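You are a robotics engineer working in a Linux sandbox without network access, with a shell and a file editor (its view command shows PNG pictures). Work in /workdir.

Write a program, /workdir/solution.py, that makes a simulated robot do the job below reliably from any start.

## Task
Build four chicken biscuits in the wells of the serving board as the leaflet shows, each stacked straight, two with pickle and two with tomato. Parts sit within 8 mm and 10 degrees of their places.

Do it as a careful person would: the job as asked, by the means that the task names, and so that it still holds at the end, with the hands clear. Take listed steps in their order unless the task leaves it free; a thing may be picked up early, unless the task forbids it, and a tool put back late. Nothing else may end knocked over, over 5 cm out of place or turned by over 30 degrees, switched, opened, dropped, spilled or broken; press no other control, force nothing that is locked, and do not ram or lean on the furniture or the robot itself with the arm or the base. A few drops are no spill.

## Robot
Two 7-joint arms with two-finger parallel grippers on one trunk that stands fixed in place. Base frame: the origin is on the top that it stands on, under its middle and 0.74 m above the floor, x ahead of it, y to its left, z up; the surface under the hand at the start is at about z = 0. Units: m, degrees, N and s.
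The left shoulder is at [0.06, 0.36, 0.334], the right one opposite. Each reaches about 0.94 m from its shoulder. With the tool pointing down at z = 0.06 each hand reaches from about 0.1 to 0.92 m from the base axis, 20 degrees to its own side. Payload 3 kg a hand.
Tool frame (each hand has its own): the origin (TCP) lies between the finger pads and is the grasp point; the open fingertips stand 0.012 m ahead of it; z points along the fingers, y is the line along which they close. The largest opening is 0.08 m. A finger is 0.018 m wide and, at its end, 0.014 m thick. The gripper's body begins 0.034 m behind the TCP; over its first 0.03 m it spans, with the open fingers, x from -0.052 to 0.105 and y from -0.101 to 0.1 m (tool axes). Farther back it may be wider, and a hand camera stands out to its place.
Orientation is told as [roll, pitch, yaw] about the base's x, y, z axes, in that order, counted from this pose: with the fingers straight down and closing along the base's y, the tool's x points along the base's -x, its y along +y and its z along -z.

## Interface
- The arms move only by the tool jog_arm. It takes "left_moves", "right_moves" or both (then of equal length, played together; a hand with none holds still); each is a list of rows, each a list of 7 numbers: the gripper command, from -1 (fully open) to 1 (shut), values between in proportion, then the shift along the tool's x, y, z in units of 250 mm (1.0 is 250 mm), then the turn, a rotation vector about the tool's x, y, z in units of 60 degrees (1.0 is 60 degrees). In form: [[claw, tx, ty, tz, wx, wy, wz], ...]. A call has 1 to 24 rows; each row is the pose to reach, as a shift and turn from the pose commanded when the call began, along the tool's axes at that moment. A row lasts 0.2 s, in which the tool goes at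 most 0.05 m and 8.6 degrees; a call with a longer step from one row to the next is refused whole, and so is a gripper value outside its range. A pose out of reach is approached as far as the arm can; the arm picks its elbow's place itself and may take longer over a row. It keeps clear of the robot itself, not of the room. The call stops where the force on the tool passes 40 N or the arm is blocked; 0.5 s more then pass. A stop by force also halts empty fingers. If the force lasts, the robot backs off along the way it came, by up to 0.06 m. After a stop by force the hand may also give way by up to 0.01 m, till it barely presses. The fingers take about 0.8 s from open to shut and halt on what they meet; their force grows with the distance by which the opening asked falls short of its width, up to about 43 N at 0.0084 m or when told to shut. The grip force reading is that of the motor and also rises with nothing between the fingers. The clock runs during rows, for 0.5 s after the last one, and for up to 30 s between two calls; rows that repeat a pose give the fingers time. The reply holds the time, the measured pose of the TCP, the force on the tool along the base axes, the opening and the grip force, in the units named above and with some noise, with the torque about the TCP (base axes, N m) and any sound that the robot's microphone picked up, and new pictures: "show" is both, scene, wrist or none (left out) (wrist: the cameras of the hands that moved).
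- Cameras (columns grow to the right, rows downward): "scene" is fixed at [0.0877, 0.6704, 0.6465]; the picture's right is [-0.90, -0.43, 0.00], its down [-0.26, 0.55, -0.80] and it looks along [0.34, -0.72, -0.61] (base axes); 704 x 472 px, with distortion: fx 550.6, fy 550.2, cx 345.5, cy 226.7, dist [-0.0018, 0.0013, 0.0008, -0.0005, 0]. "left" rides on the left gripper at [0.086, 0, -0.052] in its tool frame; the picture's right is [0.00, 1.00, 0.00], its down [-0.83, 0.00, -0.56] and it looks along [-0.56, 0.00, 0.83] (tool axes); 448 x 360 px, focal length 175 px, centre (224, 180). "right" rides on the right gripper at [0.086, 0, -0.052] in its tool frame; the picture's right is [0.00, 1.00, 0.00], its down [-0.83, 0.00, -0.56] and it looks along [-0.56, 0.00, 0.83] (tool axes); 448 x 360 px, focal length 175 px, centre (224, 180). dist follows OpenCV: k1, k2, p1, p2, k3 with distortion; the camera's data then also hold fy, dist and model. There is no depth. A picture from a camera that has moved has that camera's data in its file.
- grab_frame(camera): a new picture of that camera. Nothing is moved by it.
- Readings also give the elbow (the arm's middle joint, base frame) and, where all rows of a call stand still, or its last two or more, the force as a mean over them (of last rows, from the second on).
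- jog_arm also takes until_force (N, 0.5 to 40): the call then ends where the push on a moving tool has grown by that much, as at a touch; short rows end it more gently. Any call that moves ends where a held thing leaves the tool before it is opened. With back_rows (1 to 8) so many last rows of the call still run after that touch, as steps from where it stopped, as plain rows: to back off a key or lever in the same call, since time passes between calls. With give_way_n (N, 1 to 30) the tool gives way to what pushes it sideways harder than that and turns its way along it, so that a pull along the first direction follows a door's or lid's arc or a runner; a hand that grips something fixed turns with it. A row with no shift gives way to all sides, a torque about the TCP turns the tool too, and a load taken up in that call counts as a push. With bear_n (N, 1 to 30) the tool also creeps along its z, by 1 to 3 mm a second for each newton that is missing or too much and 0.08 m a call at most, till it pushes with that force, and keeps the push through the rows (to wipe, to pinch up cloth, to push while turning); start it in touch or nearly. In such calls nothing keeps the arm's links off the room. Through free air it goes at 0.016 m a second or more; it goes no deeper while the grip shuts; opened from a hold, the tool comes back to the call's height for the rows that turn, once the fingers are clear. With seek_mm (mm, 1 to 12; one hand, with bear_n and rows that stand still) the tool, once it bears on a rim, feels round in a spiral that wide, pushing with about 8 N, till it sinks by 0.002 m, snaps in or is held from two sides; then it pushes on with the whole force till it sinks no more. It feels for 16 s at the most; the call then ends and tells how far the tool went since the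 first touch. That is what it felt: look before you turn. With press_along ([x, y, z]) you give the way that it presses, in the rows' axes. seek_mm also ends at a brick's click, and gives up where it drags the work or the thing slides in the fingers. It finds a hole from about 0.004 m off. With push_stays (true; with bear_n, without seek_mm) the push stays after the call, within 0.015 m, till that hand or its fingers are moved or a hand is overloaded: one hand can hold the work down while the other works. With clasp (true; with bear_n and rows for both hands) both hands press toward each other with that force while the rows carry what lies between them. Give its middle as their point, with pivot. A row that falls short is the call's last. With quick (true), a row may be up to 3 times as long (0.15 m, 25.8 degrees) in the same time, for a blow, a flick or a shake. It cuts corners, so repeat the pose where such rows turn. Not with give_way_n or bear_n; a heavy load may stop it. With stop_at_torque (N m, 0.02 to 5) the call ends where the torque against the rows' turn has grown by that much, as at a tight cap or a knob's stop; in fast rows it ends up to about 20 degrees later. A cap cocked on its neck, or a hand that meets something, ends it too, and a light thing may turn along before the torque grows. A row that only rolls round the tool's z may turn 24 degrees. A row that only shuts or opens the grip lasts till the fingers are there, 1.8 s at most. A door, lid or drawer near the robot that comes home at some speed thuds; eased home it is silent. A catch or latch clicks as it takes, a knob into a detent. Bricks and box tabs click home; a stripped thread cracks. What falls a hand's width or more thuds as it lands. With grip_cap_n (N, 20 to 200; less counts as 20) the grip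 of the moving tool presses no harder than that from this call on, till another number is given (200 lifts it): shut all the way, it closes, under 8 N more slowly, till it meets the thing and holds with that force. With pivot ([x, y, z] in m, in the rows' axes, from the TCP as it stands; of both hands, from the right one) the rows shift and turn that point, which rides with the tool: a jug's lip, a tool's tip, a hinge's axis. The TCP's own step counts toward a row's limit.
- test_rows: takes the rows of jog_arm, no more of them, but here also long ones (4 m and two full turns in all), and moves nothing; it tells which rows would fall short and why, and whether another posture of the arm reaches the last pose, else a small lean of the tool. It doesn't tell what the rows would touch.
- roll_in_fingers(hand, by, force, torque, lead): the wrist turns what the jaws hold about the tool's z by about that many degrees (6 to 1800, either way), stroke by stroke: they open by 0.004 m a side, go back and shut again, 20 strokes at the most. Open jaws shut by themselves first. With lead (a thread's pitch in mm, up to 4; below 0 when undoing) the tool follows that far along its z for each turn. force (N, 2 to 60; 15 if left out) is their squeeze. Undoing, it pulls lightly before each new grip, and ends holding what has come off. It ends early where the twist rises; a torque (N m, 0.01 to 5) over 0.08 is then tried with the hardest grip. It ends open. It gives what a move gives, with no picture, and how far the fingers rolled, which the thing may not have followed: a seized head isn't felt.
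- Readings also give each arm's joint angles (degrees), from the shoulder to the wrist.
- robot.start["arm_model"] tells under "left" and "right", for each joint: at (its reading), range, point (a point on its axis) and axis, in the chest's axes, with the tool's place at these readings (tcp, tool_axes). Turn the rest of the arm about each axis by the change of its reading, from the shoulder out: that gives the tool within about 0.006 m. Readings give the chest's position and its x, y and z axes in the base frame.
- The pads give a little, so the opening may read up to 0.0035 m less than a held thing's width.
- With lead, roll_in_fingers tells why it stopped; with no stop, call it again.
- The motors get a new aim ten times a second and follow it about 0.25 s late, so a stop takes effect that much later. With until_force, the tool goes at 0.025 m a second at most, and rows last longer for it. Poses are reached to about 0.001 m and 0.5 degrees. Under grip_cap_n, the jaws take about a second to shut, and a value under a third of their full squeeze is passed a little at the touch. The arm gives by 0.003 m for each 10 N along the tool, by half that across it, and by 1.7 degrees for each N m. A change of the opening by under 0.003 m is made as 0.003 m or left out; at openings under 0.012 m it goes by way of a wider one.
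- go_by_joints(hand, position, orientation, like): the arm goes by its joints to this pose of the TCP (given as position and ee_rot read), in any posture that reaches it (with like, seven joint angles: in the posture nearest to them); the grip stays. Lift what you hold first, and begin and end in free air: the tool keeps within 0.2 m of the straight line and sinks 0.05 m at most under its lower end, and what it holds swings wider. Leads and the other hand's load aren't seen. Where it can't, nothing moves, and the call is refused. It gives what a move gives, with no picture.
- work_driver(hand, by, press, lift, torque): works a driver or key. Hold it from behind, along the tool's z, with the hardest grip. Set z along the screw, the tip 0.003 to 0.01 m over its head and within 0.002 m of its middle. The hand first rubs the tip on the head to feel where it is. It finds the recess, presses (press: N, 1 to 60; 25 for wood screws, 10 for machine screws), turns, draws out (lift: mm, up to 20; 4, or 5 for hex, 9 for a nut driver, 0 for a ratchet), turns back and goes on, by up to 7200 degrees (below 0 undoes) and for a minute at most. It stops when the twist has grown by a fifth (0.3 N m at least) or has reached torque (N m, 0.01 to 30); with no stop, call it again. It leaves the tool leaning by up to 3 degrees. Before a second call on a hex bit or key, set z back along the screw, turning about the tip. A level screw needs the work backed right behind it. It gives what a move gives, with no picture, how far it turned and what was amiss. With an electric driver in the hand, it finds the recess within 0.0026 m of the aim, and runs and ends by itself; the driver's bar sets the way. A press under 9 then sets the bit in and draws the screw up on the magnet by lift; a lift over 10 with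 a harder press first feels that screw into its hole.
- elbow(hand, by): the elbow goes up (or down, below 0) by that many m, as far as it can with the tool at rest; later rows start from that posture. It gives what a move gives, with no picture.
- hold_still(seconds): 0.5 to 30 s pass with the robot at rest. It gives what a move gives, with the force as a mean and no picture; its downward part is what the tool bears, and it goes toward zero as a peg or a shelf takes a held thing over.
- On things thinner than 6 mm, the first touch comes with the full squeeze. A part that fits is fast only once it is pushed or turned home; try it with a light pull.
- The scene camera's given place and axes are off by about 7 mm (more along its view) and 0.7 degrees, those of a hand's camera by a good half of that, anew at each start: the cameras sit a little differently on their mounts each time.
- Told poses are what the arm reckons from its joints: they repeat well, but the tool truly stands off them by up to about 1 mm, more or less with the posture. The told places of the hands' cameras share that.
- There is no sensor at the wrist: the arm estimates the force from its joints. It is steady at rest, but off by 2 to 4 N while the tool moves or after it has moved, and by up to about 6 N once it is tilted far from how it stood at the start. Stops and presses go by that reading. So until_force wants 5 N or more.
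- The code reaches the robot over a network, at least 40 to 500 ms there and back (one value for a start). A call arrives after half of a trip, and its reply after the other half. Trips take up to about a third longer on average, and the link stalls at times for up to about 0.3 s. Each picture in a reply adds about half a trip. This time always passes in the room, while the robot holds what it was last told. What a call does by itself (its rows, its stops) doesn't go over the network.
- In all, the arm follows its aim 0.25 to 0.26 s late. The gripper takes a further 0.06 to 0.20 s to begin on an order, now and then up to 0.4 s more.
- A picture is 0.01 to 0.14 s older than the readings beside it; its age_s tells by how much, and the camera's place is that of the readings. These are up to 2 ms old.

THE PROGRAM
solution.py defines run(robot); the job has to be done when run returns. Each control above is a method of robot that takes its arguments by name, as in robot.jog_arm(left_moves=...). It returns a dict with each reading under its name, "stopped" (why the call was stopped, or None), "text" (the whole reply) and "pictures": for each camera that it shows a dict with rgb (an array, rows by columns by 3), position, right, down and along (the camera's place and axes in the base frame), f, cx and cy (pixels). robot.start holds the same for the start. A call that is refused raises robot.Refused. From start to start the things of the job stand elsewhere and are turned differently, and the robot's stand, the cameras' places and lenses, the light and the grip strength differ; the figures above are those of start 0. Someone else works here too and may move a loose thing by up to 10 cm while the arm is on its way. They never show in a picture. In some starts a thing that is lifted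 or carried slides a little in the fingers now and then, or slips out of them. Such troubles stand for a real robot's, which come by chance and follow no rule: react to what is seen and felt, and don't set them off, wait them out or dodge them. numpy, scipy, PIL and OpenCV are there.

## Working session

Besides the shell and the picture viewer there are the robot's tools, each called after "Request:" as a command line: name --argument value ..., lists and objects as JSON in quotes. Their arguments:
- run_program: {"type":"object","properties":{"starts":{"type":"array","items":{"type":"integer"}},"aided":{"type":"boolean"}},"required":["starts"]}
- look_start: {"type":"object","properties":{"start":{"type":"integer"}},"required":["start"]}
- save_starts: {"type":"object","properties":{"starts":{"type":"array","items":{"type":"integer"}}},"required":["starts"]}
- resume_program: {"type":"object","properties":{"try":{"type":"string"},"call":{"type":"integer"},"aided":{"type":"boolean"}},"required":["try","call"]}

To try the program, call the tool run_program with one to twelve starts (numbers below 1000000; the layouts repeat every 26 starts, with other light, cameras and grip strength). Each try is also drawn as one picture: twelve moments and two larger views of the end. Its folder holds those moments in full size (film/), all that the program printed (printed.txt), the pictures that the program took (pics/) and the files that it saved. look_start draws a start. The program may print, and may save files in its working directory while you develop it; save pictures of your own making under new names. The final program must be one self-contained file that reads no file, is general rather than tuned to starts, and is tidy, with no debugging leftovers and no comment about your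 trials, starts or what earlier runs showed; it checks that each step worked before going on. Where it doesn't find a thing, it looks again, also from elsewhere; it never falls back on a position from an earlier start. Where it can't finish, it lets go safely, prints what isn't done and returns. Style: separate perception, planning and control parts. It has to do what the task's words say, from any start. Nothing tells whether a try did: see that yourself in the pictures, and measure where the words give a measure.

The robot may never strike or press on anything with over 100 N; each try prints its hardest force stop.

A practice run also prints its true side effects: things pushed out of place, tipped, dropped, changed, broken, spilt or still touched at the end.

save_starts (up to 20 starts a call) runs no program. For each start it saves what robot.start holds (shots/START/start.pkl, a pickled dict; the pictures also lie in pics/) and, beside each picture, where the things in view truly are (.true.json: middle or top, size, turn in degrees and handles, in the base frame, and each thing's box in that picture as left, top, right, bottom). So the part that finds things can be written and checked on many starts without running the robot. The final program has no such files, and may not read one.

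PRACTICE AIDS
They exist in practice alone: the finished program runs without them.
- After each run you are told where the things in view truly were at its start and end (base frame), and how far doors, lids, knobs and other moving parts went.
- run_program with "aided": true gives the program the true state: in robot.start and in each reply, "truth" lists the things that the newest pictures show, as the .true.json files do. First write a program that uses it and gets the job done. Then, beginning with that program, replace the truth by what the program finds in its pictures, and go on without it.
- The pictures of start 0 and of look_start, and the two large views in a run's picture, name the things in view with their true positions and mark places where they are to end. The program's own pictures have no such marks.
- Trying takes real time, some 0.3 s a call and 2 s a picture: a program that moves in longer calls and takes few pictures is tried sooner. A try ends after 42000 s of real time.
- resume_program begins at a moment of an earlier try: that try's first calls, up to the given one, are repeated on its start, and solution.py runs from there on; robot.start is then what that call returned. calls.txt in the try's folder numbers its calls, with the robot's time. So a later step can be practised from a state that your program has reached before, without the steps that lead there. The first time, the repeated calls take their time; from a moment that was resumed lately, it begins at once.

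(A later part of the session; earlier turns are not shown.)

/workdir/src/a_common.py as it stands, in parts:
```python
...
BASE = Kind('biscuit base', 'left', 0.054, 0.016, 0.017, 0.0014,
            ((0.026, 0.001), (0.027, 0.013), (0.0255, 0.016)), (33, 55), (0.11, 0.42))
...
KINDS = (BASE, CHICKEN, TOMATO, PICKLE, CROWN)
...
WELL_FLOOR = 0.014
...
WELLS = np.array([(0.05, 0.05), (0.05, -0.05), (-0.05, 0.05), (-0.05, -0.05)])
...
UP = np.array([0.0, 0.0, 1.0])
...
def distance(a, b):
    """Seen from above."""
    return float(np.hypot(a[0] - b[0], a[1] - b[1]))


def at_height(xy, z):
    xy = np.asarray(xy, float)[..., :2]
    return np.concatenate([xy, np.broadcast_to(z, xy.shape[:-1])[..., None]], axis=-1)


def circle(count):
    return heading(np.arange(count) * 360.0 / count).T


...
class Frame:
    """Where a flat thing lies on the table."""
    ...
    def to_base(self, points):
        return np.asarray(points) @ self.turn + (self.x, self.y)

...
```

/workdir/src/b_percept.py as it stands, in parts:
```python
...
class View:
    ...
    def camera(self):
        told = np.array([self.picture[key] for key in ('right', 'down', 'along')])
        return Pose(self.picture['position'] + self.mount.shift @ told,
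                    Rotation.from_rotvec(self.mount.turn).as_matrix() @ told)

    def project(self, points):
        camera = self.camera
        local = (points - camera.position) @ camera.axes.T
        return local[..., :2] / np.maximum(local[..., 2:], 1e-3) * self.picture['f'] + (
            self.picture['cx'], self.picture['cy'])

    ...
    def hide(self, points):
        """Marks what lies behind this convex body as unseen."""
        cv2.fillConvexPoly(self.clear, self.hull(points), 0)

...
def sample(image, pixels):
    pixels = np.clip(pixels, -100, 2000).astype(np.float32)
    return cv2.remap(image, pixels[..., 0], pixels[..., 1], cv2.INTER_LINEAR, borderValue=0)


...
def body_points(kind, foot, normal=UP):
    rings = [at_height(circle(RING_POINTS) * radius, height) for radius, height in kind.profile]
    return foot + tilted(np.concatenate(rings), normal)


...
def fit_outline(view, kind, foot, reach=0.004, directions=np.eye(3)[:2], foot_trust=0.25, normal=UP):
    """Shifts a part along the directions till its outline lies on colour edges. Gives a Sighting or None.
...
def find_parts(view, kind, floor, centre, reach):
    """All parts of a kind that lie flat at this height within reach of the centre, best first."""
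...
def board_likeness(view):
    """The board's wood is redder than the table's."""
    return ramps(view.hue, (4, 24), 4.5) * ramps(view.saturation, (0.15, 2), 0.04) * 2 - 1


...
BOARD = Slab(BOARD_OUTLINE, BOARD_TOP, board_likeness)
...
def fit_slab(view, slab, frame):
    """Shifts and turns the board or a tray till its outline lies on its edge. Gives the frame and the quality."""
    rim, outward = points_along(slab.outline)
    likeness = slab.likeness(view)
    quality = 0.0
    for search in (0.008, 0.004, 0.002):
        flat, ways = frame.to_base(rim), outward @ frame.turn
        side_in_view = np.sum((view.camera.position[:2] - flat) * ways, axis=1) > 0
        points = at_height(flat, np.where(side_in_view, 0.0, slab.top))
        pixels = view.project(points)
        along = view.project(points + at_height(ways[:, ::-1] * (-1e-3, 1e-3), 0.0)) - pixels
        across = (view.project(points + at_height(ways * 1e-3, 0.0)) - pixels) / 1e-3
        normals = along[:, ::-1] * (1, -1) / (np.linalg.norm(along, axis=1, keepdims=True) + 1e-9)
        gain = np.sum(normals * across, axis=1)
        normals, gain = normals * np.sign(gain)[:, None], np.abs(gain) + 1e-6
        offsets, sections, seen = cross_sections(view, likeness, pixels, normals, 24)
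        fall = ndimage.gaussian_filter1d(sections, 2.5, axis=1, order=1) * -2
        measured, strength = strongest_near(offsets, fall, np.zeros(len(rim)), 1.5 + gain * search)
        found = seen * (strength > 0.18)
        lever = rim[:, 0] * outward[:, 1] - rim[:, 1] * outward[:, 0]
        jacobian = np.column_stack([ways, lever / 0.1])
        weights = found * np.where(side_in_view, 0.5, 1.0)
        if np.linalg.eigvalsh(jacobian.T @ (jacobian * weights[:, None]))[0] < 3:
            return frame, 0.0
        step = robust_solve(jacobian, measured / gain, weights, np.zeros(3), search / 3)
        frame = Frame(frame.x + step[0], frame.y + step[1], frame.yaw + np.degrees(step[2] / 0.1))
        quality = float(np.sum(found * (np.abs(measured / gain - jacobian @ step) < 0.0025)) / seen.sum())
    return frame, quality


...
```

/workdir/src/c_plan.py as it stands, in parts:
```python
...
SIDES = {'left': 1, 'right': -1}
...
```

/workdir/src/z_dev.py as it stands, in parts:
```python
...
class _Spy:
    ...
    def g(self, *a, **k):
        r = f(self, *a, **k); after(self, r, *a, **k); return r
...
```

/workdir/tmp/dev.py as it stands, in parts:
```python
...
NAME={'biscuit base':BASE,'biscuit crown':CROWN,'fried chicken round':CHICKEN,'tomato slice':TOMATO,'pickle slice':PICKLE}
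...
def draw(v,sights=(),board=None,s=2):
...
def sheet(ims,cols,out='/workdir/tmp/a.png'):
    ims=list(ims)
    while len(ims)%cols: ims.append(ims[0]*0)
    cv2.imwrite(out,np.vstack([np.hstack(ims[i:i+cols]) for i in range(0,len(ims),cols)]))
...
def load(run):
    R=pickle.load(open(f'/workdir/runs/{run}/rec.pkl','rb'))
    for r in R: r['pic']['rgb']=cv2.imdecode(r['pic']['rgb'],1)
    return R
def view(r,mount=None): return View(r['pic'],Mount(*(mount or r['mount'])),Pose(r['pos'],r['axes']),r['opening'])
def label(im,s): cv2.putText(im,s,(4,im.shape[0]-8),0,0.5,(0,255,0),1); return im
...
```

```bash
cd /workdir && f=$(find runs/029_start11 -name out.txt); cut -c1-200 $f | head -120
```

```text
    4 look_from<calibrate t 7 r [0.3401, -0.2598, 0.1901] w 0.0799 F 0.1  
    6 look_from<calibrate t 10 r [0.3704, -0.3002, 0.1301] w 0.0799 F 0.0  
    8 look_from<calibrate t 14 r [0.3299, -0.2002, 0.1303] w 0.0799 F 0.2  
    10 look_from<calibrate t 18 r [0.3793, -0.0198, 0.1906] w 0.0799 F 0.1  
  board 0.2958 0.0568 0.5
  loose [('en round', [0.423, -0.141, 0.004]), ('to slice', [0.279, -0.236, 0.004]), ('le slice', [0.209, -0.233, 0.004]), ('en round', [0.283, -0.136, 0.004]), ('en round', [0.213, -0.133, 0.004]), (
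    13 look_from<calibrate t 30 l [0.3409, 0.2598, 0.1906] w 0.0799 F 0.1  
    15 look_from<calibrate t 33 l [0.3702, 0.3008, 0.1294] w 0.0799 F 0.1  
    17 look_from<calibrate t 38 l [0.3303, 0.199, 0.1301] w 0.0799 F 0.0  
    19 look_from<calibrate t 41 l [0.3804, 0.0201, 0.1902] w 0.0799 F 0.0  
  board 0.2971 0.0564 0.5
  loose [('uit base', [0.251, 0.302, 0.004]), ('uit base', [0.182, 0.31, 0.004]), ('uit base', [0.32, 0.294, 0.004]), ('it crown', [0.263, 0.4, 0.004]), ('it crown', [0.332, 0.392, 0.004]), ('it crown
  grasp biscuit base [0.3893, 0.2851, 0.004] r 0.338 off 0 yaw 20 lean 0/0 fold 0 cost 0.86
    22 look_for<pick t 50 l [0.3887, 0.285, 0.0558] w 0.062 F 0.0 uit base [0.39, 0.286, 0.012] rel [-1.6, 0.7, 51.8] tilt 0 
    28 check_hold<pick t 58 l [0.3885, 0.2855, 0.0566] w 0.0531 F 3.7 uit base [0.39, 0.286, 0.047] rel [-1.6, -0.1, 17.6] tilt 0 55.1/0.0 53.1/3.6
      held ([-0.4, 0.0, 17.0], 'q 0.68 face 0.78')
    31 check_hold<place t 62 l [0.3713, 0.0063, 0.0775] w 0.0531 F 3.5 uit base [0.373, 0.007, 0.068] rel [-1.6, 0.8, 17.5] tilt 1 
      held ([0.1, 0.0, 17.0], 'q 0.85 face 0.74')
  UNCONFIRMED 1
    33 look_from<find_board t 65 l [0.3869, 0.0567, 0.1902] w 0.0531 F 3.4  
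  board 0.2980 0.0571 1.1
    35 look_from<place t 68 l [0.3803, -0.0302, 0.2601] w 0.0531 F 3.4  
  stacks [(0, []), (0, []), (0, []), (0, [])] 
    38 check_hold<place t 71 l [0.3739, 0.0087, 0.0764] w 0.0531 F 3.4 uit base [0.376, 0.009, 0.067] rel [-2.1, 0.3, 17.4] tilt 0 
      held ([0.2, 0.0, 17.0], 'q 0.81 face 0.76')
  !! call 40 jog_arm move<set_down<place<~place<bring t 75.5 stopped in row 4 (left hand): the held thing left the tool [] [0.3488, 0.0082, 0.0319] [-3.0, -0.9, -0.9] 3.4
    44 look_for<place t 80 l [0.3738, 0.0076, 0.0762] w 0.062 F 0.0 uit base [0.35, 0.009, 0.022] rel [23.7, 1.4, 62.2] tilt 0 
      placed 1 [0.349, 0.008, 0.014] off 0.1
  grasp biscuit base [0.3204, 0.294, 0.004] r 0.269 off 0 yaw 136 lean 0/0 fold 1 cost 0.33
    50 look_for<pick t 92 l [0.3201, 0.2945, 0.0569] w 0.062 F 0.0 uit base [0.32, 0.294, 0.012] rel [0.3, 0.6, 52.9] tilt 0 
    56 check_hold<pick t 101 l [0.3208, 0.292, 0.0564] w 0.0528 F 2.4 uit base [0.319, 0.294, 0.047] rel [-2.7, -0.1, 17.4] tilt 0 55.1/0.1 52.8/2.6
      held ([-1.1, 0.0, 17.0], 'q 0.73 face 0.65')
    61 check_hold<place t 111 l [0.2724, 0.0067, 0.0758] w 0.0528 F 2.1 uit base [0.275, 0.007, 0.066] rel [-2.6, 0.3, 17.8] tilt 0 
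      held ([-0.3, 0.0, 17.0], 'q 0.74 face 0.76')
    67 look_for<place t 119 l [0.2741, 0.006, 0.0759] w 0.0617 F 0.0 uit base [0.252, 0.006, 0.024] rel [22.1, 0.0, 59.9] tilt 4 
      placed 3 [0.2533, 0.0063, 0.014] off 4.3
  grasp biscuit base [0.2533, 0.0063, 0.014] r 0.403 off 0 yaw 0 lean 0/0 fold 0 cost 0.00
    70 look_for<pick t 122 l [0.2531, 0.0066, 0.0676] w 0.0617 F 0.1 uit base [0.252, 0.006, 0.024] rel [1.2, -0.7, 51.6] tilt 4 
    79 check_hold<pick t 134 l [0.2533, 0.0061, 0.0671] w 0.0528 F 2.7 uit base [0.252, 0.006, 0.06] rel [1.3, -0.1, 15.1] tilt 4 55.8/0.2 53.1/0.5 62.0/0.1 55.1/0.1 52.8/2.8
      held ([0.9, -0.0, 17.0], 'q 0.84 face 0.80')
    82 check_hold<place t 136 l [0.2742, 0.0061, 0.0761] w 0.0528 F 2.1 uit base [0.273, 0.006, 0.069] rel [1.2, -0.1, 15.1] tilt 4 
      held ([0.9, 0.0, 17.0], 'q 0.86 face 0.80')
    88 look_for<place t 145 l [0.2733, 0.0063, 0.0761] w 0.0617 F 0.1 uit base [0.248, 0.006, 0.022] rel [25.3, -0.5, 62.1] tilt 0 
      placed 3 [0.2478, 0.0062, 0.014] off 1.1
  grasp biscuit base [0.2509, 0.3016, 0.004] r 0.200 off 0 yaw 133 lean 0/-4 fold 1 cost 0.33
    93 look_for<pick t 156 l [0.2509, 0.3025, 0.0577] w 0.0617 F 0.0 uit base [0.251, 0.302, 0.012] rel [4.6, 0.4, 53.5] tilt 0 
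    102 check_hold<pick t 169 l [0.2631, 0.2961, 0.0574] w 0.0531 F 4.8 uit base [0.261, 0.298, 0.049] rel [-1.6, 0.3, 16.6] tilt 5 55.8/0.1 53.1/1.7 62.0/0.1 54.1/0.1 53.1/5.7
      held ([-1.3, 0.0, 17.0], 'q 0.80 face 0.55')
  !! call 103 go_by_joints REFUSED it found no way there; nothing moved
  !! call 103 go_by_joints REFUSED it found no way there; nothing moved
    109 check_hold<place t 181 l [0.3721, 0.1075, 0.0753] w 0.0531 F 5.1 uit base [0.374, 0.108, 0.067] rel [-1.9, 0.5, 16.3] tilt 0 
      held ([-1.1, -0.0, 17.0], 'q 0.88 face 0.61')
  UNCONFIRMED 0
    111 look_from<find_board t 184 l [0.3877, 0.0574, 0.1911] w 0.0531 F 5.2  
  board 0.2978 0.0566 0.9
    113 look_from<place t 186 l [0.3799, -0.0301, 0.2592] w 0.0531 F 5.3  
  stacks [(0, []), (1, 0.1), (0, []), (1, 1.1)] UNSEEN 2
    116 check_hold<place t 190 l [0.3707, 0.1068, 0.0756] w 0.0531 F 5.5 uit base [0.373, 0.107, 0.067] rel [-2.4, 0.3, 16.6] tilt 0 
      held ([-0.9, 0.0, 17.0], 'q 0.88 face 0.62')
    122 look_for<place t 198 l [0.3722, 0.1078, 0.076] w 0.062 F 0.2 uit base [0.348, 0.108, 0.022] rel [23.8, 0.4, 62.2] tilt 0 
      placed 0 [0.348, 0.1077, 0.014] off 1.0
  grasp biscuit base [0.1823, 0.3098, 0.004] r 0.132 off 8 yaw 148 lean -19/-20 fold 1 cost 6.63
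    131 look_for<pick t 210 l [0.1903, 0.3057, 0.0599] w 0.062 F 0.0 uit base [0.181, 0.31, 0.012] rel [10.1, 1.7, 55.9] tilt 0 
  !! call 133 jog_arm move<pick<bring<build<do t 213.8 None [('left hand out of reach, approached as far as the arm can', "row 4 (row 4: the arm would meet the robot's body; short by 0.007 m and 0.0 d
    138 check_hold<pick t 221 l [0.1997, 0.2987, 0.0603] w 0.0531 F 2.8 uit base [0.191, 0.304, 0.049] rel [-2.9, 0.2, 21.6] tilt 1 55.1/0.0 53.1/3.5
      held ([-0.8, -0.0, 21.4], 'q 0.84 face 0.88')
  grasp biscuit base [0.2497, 0.2987, 0.004] r 0.199 off 0 yaw 132 lean 0/-4 fold 1 cost 0.40
    147 look_for<pick t 233 l [0.2499, 0.2985, 0.0574] w 0.062 F 0.1 uit base [0.249, 0.299, 0.012] rel [3.1, 0.2, 53.3] tilt 0 
    153 check_hold<pick t 242 l [0.2629, 0.2925, 0.0576] w 0.0531 F 3.0 uit base [0.26, 0.296, 0.049] rel [-3.3, -0.2, 16.9] tilt 4 55.1/0.0 53.1/2.8
      held ([-2.7, 0.0, 17.0], 'q 0.76 face 0.53')
  !! call 154 go_by_joints REFUSED it found no way there; nothing moved
  !! call 154 go_by_joints REFUSED it found no way there; nothing moved
    160 check_hold<place t 255 l [0.2691, 0.1059, 0.0761] w 0.0531 F 3.6 uit base [0.273, 0.106, 0.067] rel [-3.9, 0.2, 17.1] tilt 1 
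      held ([-2.4, 0.0, 17.0], 'q 0.90 face 0.68')
    166 look_for<place t 263 l [0.2693, 0.1062, 0.0759] w 0.062 F 0.0 uit base [0.247, 0.106, 0.022] rel [21.9, -0.3, 62.1] tilt 0 
      placed 2 [0.2473, 0.1057, 0.014] off 0.3
    168 look_from<find_board t 266 l [0.3872, 0.0561, 0.1902] w 0.0799 F 0.0  
  board 0.2981 0.0566 0.8
  stacks [(1, 1.3), (1, 1.7), (1, 1.0), (1, 1.1)] UNSEEN 1
    170 look_from<inspect_board t 268 l [0.38, -0.0308, 0.2599] w 0.0799 F 0.1  
  stacks [(1, 1.3), (1, 1.7), (1, 1.0), (1, 1.1)] UNSEEN 1
TROUBLE 170 a stack is not as it was left
    174 look_from<survey t 273 l [0.3504, 0.1505, 0.1811] w 0.0799 F 0.1  
    176 look_from<survey t 276 l [0.3599, 0.34, 0.1792] w 0.0799 F 0.2  
    178 look_from<survey t 278 l [0.4301, 0.3194, 0.1705] w 0.0799 F 0.1  
    180 look_from<survey t 281 l [0.4297, 0.1499, 0.1707] w 0.0799 F 0.1  
    182 look_from<survey t 284 l [0.4298, -0.0299, 0.1705] w 0.0799 F 0.1  
    184 look_from<survey t 286 l [0.3293, -0.0295, 0.1697] w 0.0799 F 0.1  
    186 look_from<find_board t 288 l [0.3883, 0.0567, 0.19] w 0.0799 F 0.2  
  board 0.2980 0.0570 0.7
  loose [('it crown', [0.193, 0.409, 0.004]), ('it crown', [0.263, 0.401, 0.004]), ('it crown', [0.332, 0.393, 0.004]), ('it crown', [0.401, 0.385, 0.004])]
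  stacks [(1, 3.6), (1, 1.7), (1, 3.5), (1, 1.1)] UNSEEN 2
  loose [('it crown', [0.193, 0.409, 0.004]), ('it crown', [0.263, 0.401, 0.004]), ('it crown', [0.332, 0.393, 0.004]), ('it crown', [0.401, 0.385, 0.004])]
  loose [('it crown', [0.193, 0.409, 0.004]), ('it crown', [0.263, 0.401, 0.004]), ('it crown', [0.332, 0.393, 0.004]), ('it crown', [0.401, 0.385, 0.004])]
    188 look_from<survey t 302 l [0.3506, 0.1499, 0.1805] w 0.0799 F 0.1  
    190 look_from<survey t 305 l [0.3594, 0.3401, 0.1804] w 0.0799 F 0.0  
    192 look_from<survey t 307 l [0.4303, 0.32, 0.1705] w 0.0799 F 0.0  
    194 look_from<survey t 310 l [0.4301, 0.1495, 0.1699] w 0.0799 F 0.0  
    196 look_from<survey t 312 l [0.4297, -0.0297, 0.1704] w 0.0799 F 0.0  
    198 look_from<survey t 314 l [0.3303, -0.0296, 0.1699] w 0.0799 F 0.0  
    200 look_from<survey t 317 l [0.3797, -0.0298, 0.2608] w 0.0799 F 0.0  
    202 look_from<survey t 319 l [0.3204, 0.1, 0.2388] w 0.0799 F 0.1  
    204 look_from<survey t 322 l [0.3995, 0.1998, 0.2602] w 0.0799 F 0.0  
    206 look_from<survey t 324 l [0.36, 0.3006, 0.2596] w 0.0799 F 0.1  
    208 look_from<survey t 326 l [0.4007, 0.42, 0.24] w 0.0799 F 0.1  
    210 look_from<find_board t 330 l [0.3888, 0.0564, 0.189] w 0.0799 F 0.1  
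  board 0.2981 0.0563 0.8
  loose [('it crown', [0.193, 0.409, 0.004]), ('it crown', [0.263, 0.401, 0.004]), ('it crown', [0.332, 0.393, 0.004]), ('it crown', [0.401, 0.385, 0.004])]
  stacks [(1, 2.1), (1, 3.3), (1, 3.9), (0, [])] 
Traceback (most recent call last):
  File "solution.py", line 1319, in run
    try: _run(_Spy(robot))
         ~~~~^^^^^^^^^^^^^
  File "solution.py", line 1249, in run
    Job(robot).do()
    ~~~~~~~~~~~~~^^
  File "solution.py", line 1240, in do
    self.build()
    ~~~~~~~~~~^^
  File "solution.py", line 1221, in build
```

```bash
cd /workdir && cat > tmp/t1.py <<'E'
exec(open('/workdir/tmp/dev.py').read())
R=load('029_start11')
ims=[]
for r in R:
    if r['n'] in (13,31,111,113,168,170):
        v=view(r); B=Frame(*r['board']) if r['board'] else None
        S=find_parts(v,BASE,WELL_FLOOR,np.array([0.3,0.05]),0.15)
        ims.append(label(draw(v,S,B,s=1.5 if 0 else 1),str(r['n'])))
        for t in r['truth']:
            if t['name']=='biscuit base':
                f=np.array(t['centre'])-UP*0.008
                spots=f+at_height(np.concatenate([circle(12)*0.054*s for s in (0.12,0.25,0.37)]),0.016); px=v.project(spots)[None]
                if (sample(v.clear,px)>0.99).all():
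                    print(r['n'],t['centre'],'hue',np.percentile(sample(v.hue,px),[10,50,90]).round(0),'sat',np.percentile(sample(v.saturation,px),[10,50,90]).round(2),'val',np.median(sample(v.value,px)).round(2), 'fit',(lambda s:s and round(s.quality,2))(fit_outline(v,BASE,f)))
print(R[-1]['mount'])
sheet([cv2.resize(i,None,fx=1.4,fy=1.4) for i in ims],3)
E
python tmp/t1.py
```

```text
13 [0.181, 0.31, 0.012] hue [38. 42. 52.] sat [0.19 0.23 0.26] val 0.99 fit 0.95
13 [0.251, 0.302, 0.012] hue [38. 41. 51.] sat [0.19 0.23 0.26] val 0.99 fit 0.96
13 [0.32, 0.294, 0.012] hue [40. 49. 57.] sat [0.17 0.2  0.24] val 0.99 fit 0.96
13 [0.39, 0.286, 0.012] hue [38. 39. 40.] sat [0.22 0.24 0.25] val 0.93 fit 0.94
31 [0.373, 0.007, 0.068] hue [40. 41. 43.] sat [0.24 0.36 0.47] val 0.41 fit 0.87
111 [0.181, 0.31, 0.012] hue [41. 41. 43.] sat [0.2  0.23 0.25] val 0.89 fit 0.87
111 [0.385, 0.058, 0.182] hue [38. 41. 43.] sat [0.22 0.27 0.34] val 0.63 fit 0.49
111 [0.248, 0.006, 0.022] hue [63. 64. 66.] sat [0.12 0.15 0.17] val 0.95 fit 0.91
111 [0.35, 0.009, 0.022] hue [48. 55. 63.] sat [0.16 0.19 0.22] val 0.94 fit 0.94
113 [0.379, -0.029, 0.25] hue [38. 41. 42.] sat [0.24 0.31 0.43] val 0.54 fit 0.33
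113 [0.248, 0.006, 0.022] hue [65. 68. 70.] sat [0.08 0.1  0.13] val 0.95 fit 0.93
113 [0.35, 0.009, 0.022] hue [57. 64. 66.] sat [0.12 0.16 0.19] val 0.95 fit 0.98
168 [0.247, 0.106, 0.022] hue [47. 52. 57.] sat [0.16 0.2  0.22] val 0.94 fit 0.88
168 [0.348, 0.108, 0.022] hue [42. 44. 49.] sat [0.19 0.22 0.24] val 0.93 fit 0.96
168 [0.248, 0.006, 0.022] hue [52. 57. 63.] sat [0.15 0.16 0.19] val 0.94 fit 0.9
168 [0.35, 0.008, 0.022] hue [43. 47. 52.] sat [0.18 0.22 0.24] val 0.93 fit 0.95
170 [0.247, 0.106, 0.022] hue [64. 65. 67.] sat [0.11 0.14 0.16] val 0.95 fit 0.89
170 [0.348, 0.108, 0.022] hue [46. 56. 64.] sat [0.16 0.19 0.22] val 0.94 fit 0.93
170 [0.248, 0.006, 0.022] hue [65. 67. 69.] sat [0.08 0.11 0.14] val 0.95 fit 0.93
170 [0.35, 0.008, 0.022] hue [58. 64. 66.] sat [0.12 0.17 0.19] val 0.95 fit 0.97
(array([0.00203375, 0.00179636, 0.00793584]), array([ 0.00866528, -0.00016296,  0.00360222]), array([0.9391236 , 0.95108696, 0.94642477]))
```

View /workdir/tmp/a.png

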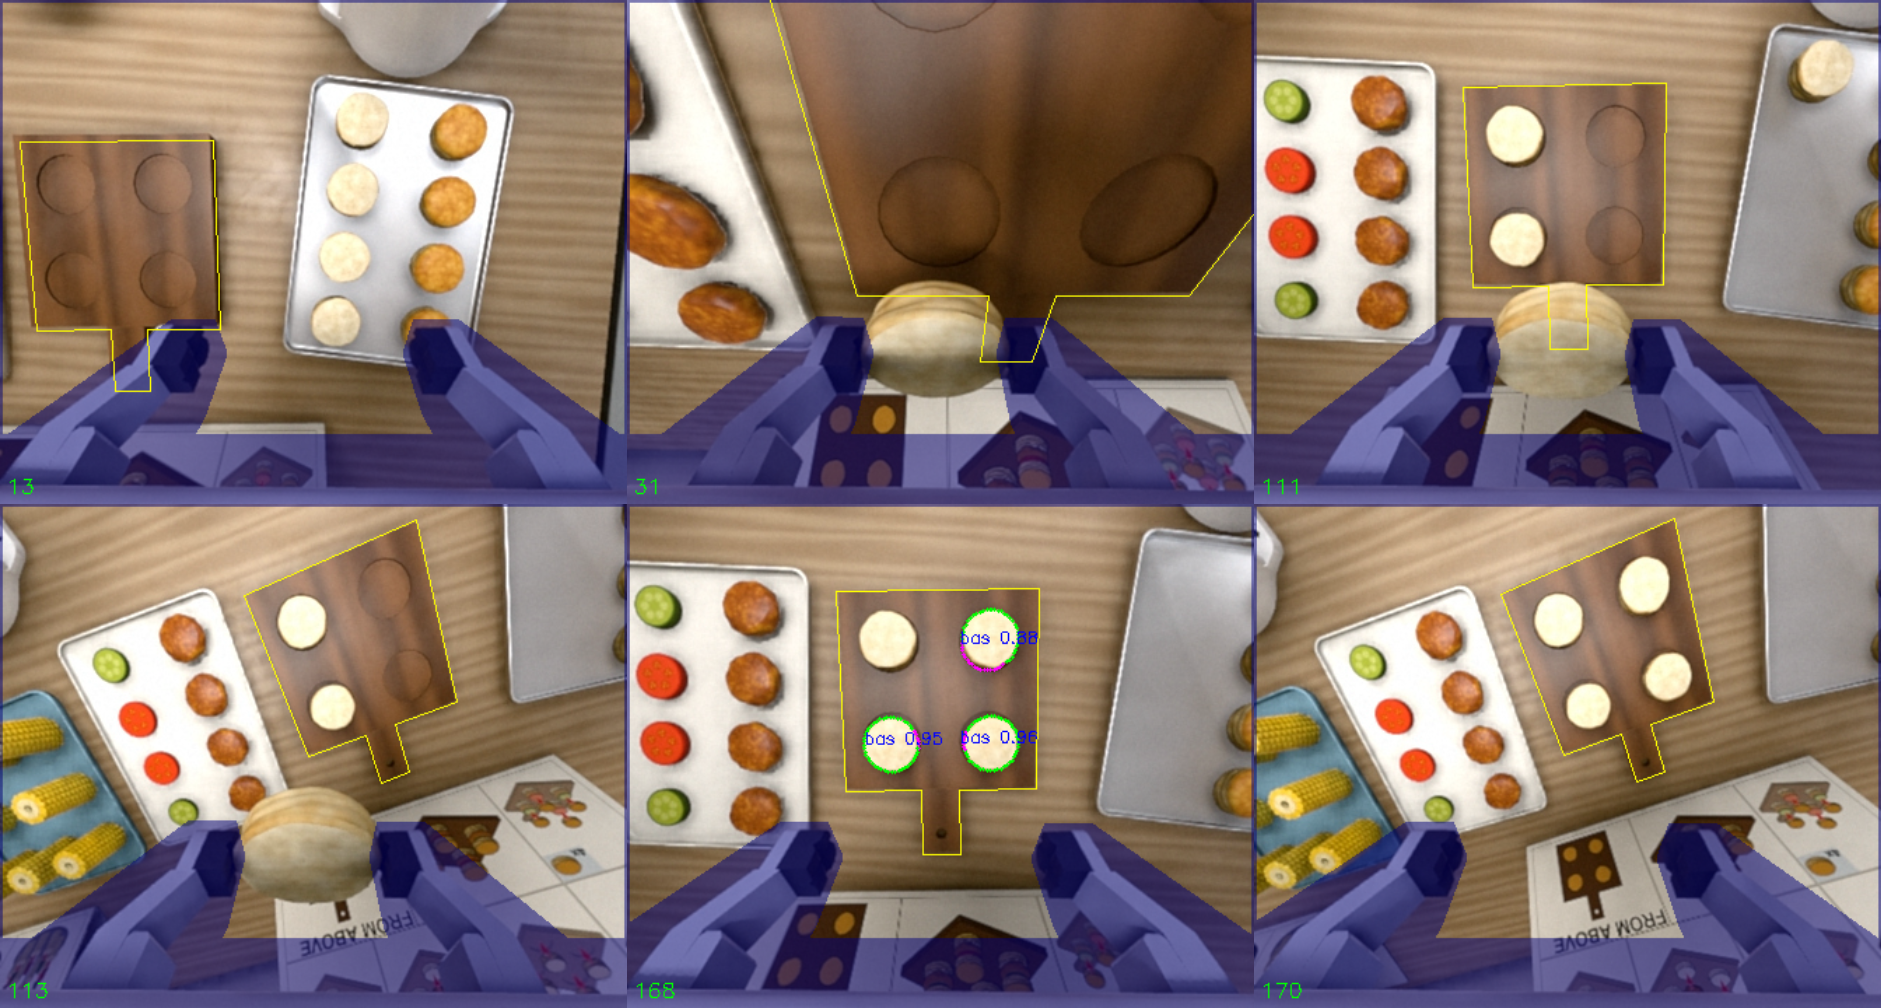

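```bash
cd /workdir && nproc && cat > tmp/miss.py <<'E'
"""miss rate of find_parts on true parts in recorded views: python tmp/miss.py 028 029"""
exec(open('/workdir/tmp/dev.py').read())
import os
from multiprocessing import Pool
cv2.setNumThreads(1)
def one(d):
    R=load(os.path.basename(d)); out=[]
    M={h:[r for r in R if r['hand']==h][-1]['mount'] for h in SIDES}
    for r in R:
        if not r['truth'] or r['tag'].startswith('check_hold<pick'): continue
        v=view(r,M[r['hand']]); P=[(NAME[t['name']],np.array(t['centre'])-UP*NAME[t['name']].height/2,t) for t in r['truth'] if t['name'] in NAME]
        for k,f,t in P:
            if np.linalg.norm(f-r['pos'])<0.03: v.hide(body_points(k,f))
        for k,f,t in P:
            if t['tilt']>5 or np.linalg.norm(f-r['pos'])<0.03: continue
            if any(g[2]>f[2]+0.004 and distance(f,g)<0.04 for _,g,_ in P): continue
            if k.hand!=r['hand'] and f[2]<0.01: continue
            ray=f-v.camera.position
            if np.hypot(*ray[:2])>1.0*-ray[2]: continue
            px=v.project(body_points(k,f))[None]
            if (sample(v.clear,px)>0.99).mean()<0.95: continue
            if find_parts(v,k,f[2],f,0.02): out.append((k.name,1)); continue
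            spots=f+at_height(np.concatenate([circle(12)*k.diameter*s for s in (0.12,0.25,0.37)]),k.height); px=v.project(spots)[None]
            raw=r['pic']['rgb'].astype(np.float32)
            s=fit_outline(v,k,f)
            out.append((k.name,0,'%s %d %s %s z%.3f hue %s sat %s raw %s fit %s'%(os.path.basename(d),r['n'],r['tag'],k.name,f[2],np.percentile(sample(v.hue,px),[10,50,90]).round(0),np.percentile(sample(v.saturation,px),[10,50,90]).round(2),np.median(sample(raw,px)[0],axis=0).round(),s and round(s.quality,2))))
    return out
D=[d for p in sys.argv[1:] for d in sorted(glob.glob(f'/workdir/runs/{p}*'))]
with Pool(4) as p: O=sum(p.map(one,D),[])
for k in KINDS:
    o=[x for x in O if x[0]==k.name]; m=[x[2] for x in o if not x[1]]
    print(k.name,len(o),'missed',len(m)); [print('   ',x) for x in m[::max(1,len(m)//12)]]
E
time python tmp/miss.py 028 029
```

```text
2
biscuit base 488 missed 53
    029_start11 13 look_from<calibrate biscuit base z0.004 hue [44. 55. 63.] sat [0.16 0.18 0.23] raw [254. 248. 207.] fit 0.92
    029_start11 111 look_from<find_board biscuit base z0.014 hue [63. 64. 66.] sat [0.12 0.15 0.17] raw [255. 254. 219.] fit 0.91
    029_start11 168 look_from<find_board biscuit base z0.014 hue [52. 57. 63.] sat [0.15 0.16 0.19] raw [254. 249. 212.] fit 0.9
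    029_start11 170 look_from<inspect_board biscuit base z0.014 hue [58. 64. 66.] sat [0.12 0.17 0.19] raw [254. 254. 214.] fit 0.97
    029_start11 180 look_from<survey biscuit base z0.014 hue [62. 64. 66.] sat [0.12 0.17 0.18] raw [254. 254. 215.] fit 0.9
    029_start11 184 look_from<survey biscuit base z0.014 hue [67. 72. 82.] sat [0.04 0.07 0.1 ] raw [254. 254. 239.] fit 0.94
    029_start11 186 look_from<find_board biscuit base z0.014 hue [66. 68. 71.] sat [0.07 0.1  0.13] raw [254. 254. 233.] fit 0.91
    029_start11 190 look_from<survey biscuit base z0.014 hue [49. 58. 63.] sat [0.16 0.18 0.22] raw [254. 250. 207.] fit 0.9
    029_start11 196 look_from<survey biscuit base z0.014 hue [60. 65. 67.] sat [0.12 0.16 0.18] raw [254. 255. 217.] fit 0.93
    029_start11 200 look_from<survey biscuit base z0.014 hue [65. 66. 69.] sat [0.08 0.12 0.15] raw [255. 255. 227.] fit 0.88
    029_start11 202 look_from<survey biscuit base z0.014 hue [65. 66. 68.] sat [0.09 0.13 0.14] raw [254. 255. 225.] fit 0.96
    029_start11 206 look_from<survey biscuit base z0.014 hue [60. 64. 65.] sat [0.14 0.17 0.19] raw [254. 254. 214.] fit 0.91
    029_start11 210 look_from<find_board biscuit base z0.014 hue [64. 65. 66.] sat [0.11 0.15 0.17] raw [255. 255. 219.] fit 0.96
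    029_start4 120 look_from<find_board biscuit base z0.014 hue [48. 61. 68.] sat [0.13 0.17 0.21] raw [254. 252. 208.] fit 0.93
chicken round 397 missed 0
tomato slice 214 missed 0
pickle slice 292 missed 72
    028_start0 313 look_for<place pickle slice z0.047 hue [23. 25. 27.] sat [0.71 0.78 0.84] raw [147. 100.  33.] fit 0.39
    028_start12 398 look_from<survey pickle slice z0.047 hue [24. 26. 28.] sat [0.61 0.69 0.77] raw [178. 126.  52.] fit 0.38
    028_start12 416 look_from<survey pickle slice z0.047 hue [24. 26. 27.] sat [0.67 0.78 0.81] raw [156. 108.  33.] fit 0.33
    028_start9 357 check_hold<place pickle slice z0.047 hue [24. 26. 30.] sat [0.64 0.75 0.83] raw [166. 114.  42.] fit 0.42
    029_start1 387 look_from<find_board pickle slice z0.047 hue [24. 26. 27.] sat [0.54 0.61 0.67] raw [234. 160.  84.] fit 0.47
    029_start10 373 look_from<find_board pickle slice z0.047 hue [25. 26. 27.] sat [0.58 0.65 0.73] raw [211. 149.  71.] fit 0.47
    029_start3 322 look_for<place pickle slice z0.047 hue [23. 26. 28.] sat [0.73 0.8  0.85] raw [116.  81.  23.] fit 0.32
    029_start4 392 look_from<survey pickle slice z0.047 hue [24. 26. 29.] sat [0.61 0.69 0.8 ] raw [230. 159.  72.] fit 0.46
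    029_start5 368 look_for<place pickle slice z0.047 hue [24. 26. 28.] sat [0.78 0.83 0.9 ] raw [130.  88.  23.] fit 0.34
    029_start5 454 look_from<survey pickle slice z0.047 hue [25. 26. 28.] sat [0.6  0.68 0.74] raw [192. 136.  60.] fit 0.51
    029_start5 480 look_from<survey pickle slice z0.047 hue [25. 27. 28.] sat [0.6  0.68 0.73] raw [196. 139.  62.] fit 0.49
    029_start7 340 look_for<place pickle slice z0.047 hue [25. 27. 30.] sat [0.62 0.74 0.85] raw [187. 132.  48.] fit 0.3
biscuit crown 351 missed 0
real	0m15.688s
user	0m30.199s
sys	0m0.507s
```

```bash
cd /workdir && python tmp/res.py 029 | cut -c1-220
```

```text
029_start1 t 482 placed 15 max 2.3 tilt 0 placings 16 board err 1.0 slid ['379:crown x-5 z0 t0']
      TROUBLE 283 a biscuit crown is not where it should be
029_start10 t 512 placed 15 max 3.1 tilt 0 placings 16 board err 0.8 slid []
      TROUBLE 353 a biscuit crown is not where it should be
029_start11 t 330 placed 4 max 3.2 tilt 0 placings 5 board err 2.4 slid ['61: base x-3 z1 t0', '160: base x-4 z0 t1']
      UNCONFIRMED 1
      !! call 40  move<set_down<place<~place<bring t 75.5  4 : the held thing left the tool [] [0.3488, 0.0082, 0.0319] [-3.0, -0.9, -0.9] 3.4
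      UNCONFIRMED 0
      stacks [(0, []), (1, 0.1), (0, []), (1, 1.1)] UNSEEN 2
      !! call 133  move<pick<bring<build<do t 213.8 None [('left hand ', "row 4 (row 4: the arm would meet the robot's body; short by 0.007 m and 0.0 degrees)")] [0.1882, 0.303
      stacks [(1, 1.3), (1, 1.7), (1, 1.0), (1, 1.1)] UNSEEN 1
      stacks [(1, 1.3), (1, 1.7), (1, 1.0), (1, 1.1)] UNSEEN 1
      TROUBLE 170 a stack is not as it was left
      stacks [(1, 3.6), (1, 1.7), (1, 3.5), (1, 1.1)] UNSEEN 2
      SystemExit: missing
029_start2 t 640 placed 15 max 3.2 tilt 0 placings 16 board err 1.4 slid ['376:crown x-3 z-0 t0']
029_start3 t 501 placed 15 max 2.2 tilt 0 placings 16 board err 1.1 slid []
      TROUBLE 134 a chicken round is not where it should be
029_start4 t 592 placed 15 max 1.9 tilt 0 placings 16 board err 0.9 slid []
      stacks [(1, 1.1), (1, 1.0), (1, 0.9), (1, 0.3)] UNSEEN 2
      TROUBLE 382 a biscuit crown slipped out of the fingers
029_start5 t 723 placed 15 max 2.3 tilt 0 placings 16 board err 1.5 slid ['341:slice x-5 z-1 t0']
      UNCONFIRMED 0
      TROUBLE 217 a chicken round is not where it should be
      !! call 438  move<pick<bring<build<do t 618.6  2 : the arm was blocked (arm near the robot's body) [] [0.2512, 0.3965, 0.0579] [-0.8, 0.0, -0.6] 0.1
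      TROUBLE 438 the left hand was  2 : the arm was blocked (arm near the robot's body); the commanded pose is now the measured one
      !! call 464  move<pick<bring<build<do t 657.6  1 : the arm was blocked (arm near the robot's body) [] [0.2511, 0.3956, 0.0582] [-0.7, -0.6, -0.8] 0.1
      TROUBLE 464 the left hand was  1 : the arm was blocked (arm near the robot's body); the commanded pose is now the measured one
029_start7 t 526 placed 15 max 1.9 tilt 0 placings 16 board err 1.1 slid []
      UNCONFIRMED 0
029_start8 t 555 placed 15 max 1.9 tilt 0 placings 16 board err 0.6 slid ['154:round x-3 z-0 t0']
```

```bash
cd /workdir && cat > tmp/t2.py <<'E'
exec(open('/workdir/tmp/dev.py').read())
import os
ims=[]
for d in sorted(glob.glob('/workdir/runs/02[89]*')):
    R=load(os.path.basename(d)); o=[]
    for r in R:
        if r['tag']=='check_hold<place' and r['kind']=='biscuit base':
            v=view(r); B=Frame(*r['board'])
            v.hide(body_points(BASE,r['pos']+r['axes']@r['held'][0]))
            F,q=fit_slab(v,BOARD,B); w=np.argmin([distance(B.to_base(w),r['pos']) for w in WELLS])
            e=distance(F.to_base(WELLS[w]),B.to_base(WELLS[w]))*1000
            o.append('%.2f/%.1f'%(q,e))
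            if q<=0.5 or e>5:
                im=draw(v,[],F,s=1); L=((board_likeness(v)+1)*127).astype(np.uint8)
                ims+=[label(im,d[-7:]+' %d'%r['n']),cv2.cvtColor(L,cv2.COLOR_GRAY2BGR)]
    print(d[-11:],o)
sheet(ims[:12],4)
E
python tmp/t2.py
```

```text
/028_start0 ['0.79/1.8', '0.87/0.8', '0.98/0.2', '0.95/0.5']
028_start12 ['0.95/1.7', '0.96/0.7', '1.00/1.6', '0.96/0.7']
/028_start9 ['1.00/2.1', '1.00/0.6', '1.00/0.3', '1.00/0.3']
/029_start1 ['1.00/1.4', '0.96/0.3', '0.98/2.4', '0.94/0.4']
029_start10 ['0.95/2.1', '0.96/0.6', '0.95/1.9', '0.90/0.6']
029_start11 ['0.00/0.0', '0.77/4.1', '0.94/3.0', '0.93/3.1', '0.00/4.3', '0.00/3.8', '0.79/1.7']
/029_start2 ['1.00/0.3', '0.89/0.5', '0.96/1.1', '0.96/0.5']
/029_start3 ['1.00/0.6', '0.95/0.8', '0.97/1.0', '0.99/0.7']
/029_start4 ['0.97/0.9', '1.00/0.9', '0.97/1.4', '1.00/1.0']
/029_start5 ['1.00/1.9', '0.92/1.5', '0.00/3.4', '0.00/0.0', '0.78/1.0']
/029_start7 ['0.87/1.1', '0.93/1.4', '0.00/0.0', '0.00/0.0', '0.96/0.3']
/029_start8 ['1.00/0.7', '0.96/0.6', '0.98/2.0', '0.97/1.1']
```

View /workdir/tmp/a.png

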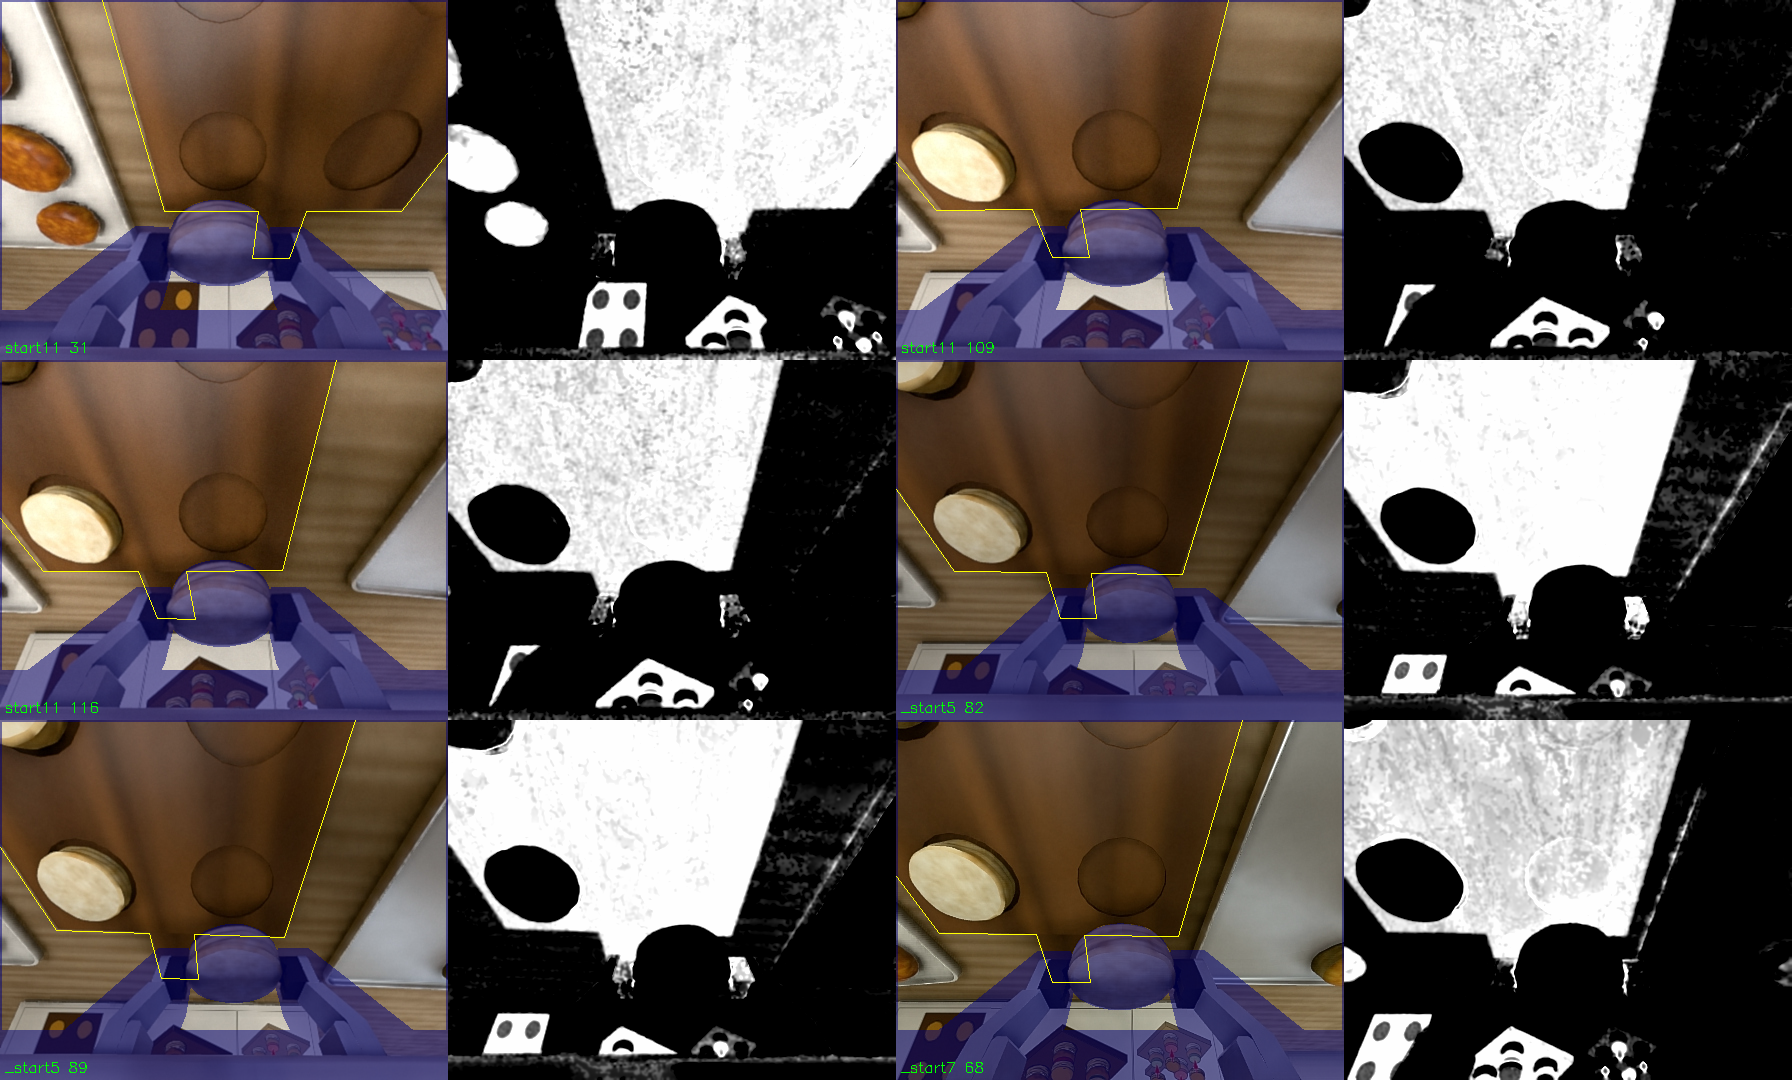

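```bash
cd /workdir && sed -i 's/weights\[:, None\]))\[0\] < 3:/weights[:, None]))[0] < 1:/' src/b_percept.py && python tmp/t2.py | grep -E "start(11|5|7) " ; awk '$1>=395 || /grasp|TROUBLE|!!|loose/' runs/029_start5/out.txt | sed -n '/ 3[89][0-9] \| 40[0-9] /,$p' | grep -v "look_from<survey" | cut -c1-230 | tail -42
```

```text
029_start11 ['0.79/3.4', '0.77/4.1', '0.94/3.0', '0.93/3.1', '0.81/4.2', '0.79/3.8', '0.79/1.7']
/029_start5 ['1.00/1.9', '0.92/1.5', '0.98/3.8', '0.98/2.8', '0.78/1.0']
/029_start7 ['0.87/1.1', '0.93/1.4', '1.00/1.5', '1.00/1.4', '0.96/0.3']
      held ([-0.1, 0.0, 18.0], 'q 0.98 face 0.80')
    417 look_for<place t 590 l [0.3241, 0.1184, 0.1186] w 0.0619 F 0.0 it crown [0.3, 0.118, 0.066] rel [24.3, -0.4, 63.5] tilt 0 
      placed 0 [0.2994, 0.1185, 0.055] off 0.3
  grasp biscuit crown [0.195, 0.3974, 0.004] r 0.140 off 7 yaw 225 lean -15/-19 fold 1 cost 4.79
    422 look_for<pick t 600 l [0.2003, 0.4022, 0.0611] w 0.0619 F 0.0 it crown [0.195, 0.398, 0.015] rel [11.8, -0.7, 56.3] tilt 0 
    428 check_hold<pick t 607 l [0.2105, 0.4059, 0.0606] w 0.0531 F 4.1 it crown [0.206, 0.401, 0.052] rel [0.1, 0.2, 20.7] tilt 4 54.9/0.1 53.1/3.7
      held ([-2.0, 0.0, 21.6], 'q 0.96 face 0.74')
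  grasp biscuit crown [0.2505, 0.3959, 0.004] r 0.194 off 0 yaw 221 lean 0/-6 fold 1 cost 0.33
    437 look_for<pick t 618 l [0.2516, 0.3963, 0.0579] w 0.0621 F 0.0 it crown [0.251, 0.396, 0.015] rel [4.7, -0.1, 53.7] tilt 0 
  !! call 438 jog_arm move<pick<bring<build<do t 618.6 stopped in row 2 (left hand): the arm was blocked (arm near the robot's body) [] [0.2512, 0.3965, 0.0579] [-0.8, 0.0, -0.6] 0.1
TROUBLE 438 the left hand was stopped in row 2 (left hand): the arm was blocked (arm near the robot's body); the commanded pose is now the measured one
    456 look_from<find_board t 641 l [0.3374, 0.071, 0.1901] w 0.08 F 0.1  
  board 0.2469 0.0713 -2.4
  loose [('it crown', [0.251, 0.395, 0.004])]
  stacks [(4, 0.7), (4, 0.9), (3, 0.7), (4, 1.8)] 
    458 look_from<find_board t 646 l [0.3374, 0.0707, 0.1901] w 0.08 F 0.0  
  board 0.2464 0.0713 -2.3
  stacks [(4, 1.1), (4, 0.8), (3, 1.2), (4, 2.0)] 
  grasp biscuit crown [0.2509, 0.3955, 0.004] r 0.194 off 0 yaw 241 lean 0/-6 fold 1 cost 0.67
    463 look_for<pick t 657 l [0.2511, 0.3957, 0.0583] w 0.0621 F 0.2 it crown [0.251, 0.396, 0.015] rel [5.5, -0.4, 54.0] tilt 0 
  !! call 464 jog_arm move<pick<bring<build<do t 657.6 stopped in row 1 (left hand): the arm was blocked (arm near the robot's body) [] [0.2511, 0.3956, 0.0582] [-0.7, -0.6, -0.8] 0.1
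TROUBLE 464 the left hand was stopped in row 1 (left hand): the arm was blocked (arm near the robot's body); the commanded pose is now the measured one
    482 look_from<find_board t 681 l [0.3363, 0.0713, 0.1894] w 0.08 F 0.1  
  board 0.2466 0.0714 -2.3
  loose [('it crown', [0.251, 0.396, 0.004])]
  stacks [(4, 1.1), (4, 1.4), (3, 0.9), (4, 1.9)] 
    484 look_from<find_board t 686 l [0.3365, 0.0711, 0.1893] w 0.08 F 0.2  
  board 0.2465 0.0712 -2.3
  stacks [(4, 0.9), (4, 0.8), (3, 0.8), (4, 1.9)] 
  grasp biscuit crown [0.2509, 0.3959, 0.004] r 0.194 off 0 yaw 141 lean 0/-6 fold 1 cost 0.89
    489 look_for<pick t 695 l [0.2513, 0.3958, 0.0579] w 0.0621 F 0.1 it crown [0.251, 0.396, 0.015] rel [4.8, -0.1, 53.7] tilt 0 
    495 check_hold<pick t 702 l [0.2627, 0.398, 0.0582] w 0.0531 F 4.0 it crown [0.264, 0.397, 0.051] rel [3.4, -0.1, 18.0] tilt 5 55.0/0.0 53.1/4.5
      held ([0.4, -0.0, 18.0], 'q 0.94 face 0.79')
  !! call 496 go_by_joints REFUSED it found no way there; nothing moved
  !! call 496 go_by_joints REFUSED it found no way there; nothing moved
    502 check_hold<place t 713 l [0.2049, 0.0986, 0.1171] w 0.0531 F 4.0 it crown [0.205, 0.099, 0.11] rel [0.3, 0.1, 18.1] tilt 0 
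      held ([0.6, 0.0, 18.0], 'q 0.93 face 0.84')
    508 look_for<place t 720 l [0.2048, 0.0989, 0.1178] w 0.0622 F 0.1 it crown [0.199, 0.123, 0.066] rel [24.9, 0.7, 62.8] tilt 0 
      placed 2 [0.1985, 0.1238, 0.055] off 0.6
    510 look_from<find_board t 723 l [0.3366, 0.0707, 0.1909] w 0.08 F 0.1  
  board 0.2465 0.0709 -2.4
  stacks [(4, 0.9), (4, 0.9), (4, 1.2), (4, 2.0)] Traceback (most recent call last):
  File "/workdir/tmp/t2.py", line 17, in <module>
    sheet(ims[:12],4)
    ~~~~~^^^^^^^^^^^^
  File "<string>", line 22, in sheet
    return _nx.concatenate(arrs, 0, dtype=dtype, casting=casting)
           ~~~~~~~~~~~~~~~^^^^^^^^^^^^^^^^^^^^^^^^^^^^^^^^^^^^^^^
ValueError: need at least one array to concatenate
```

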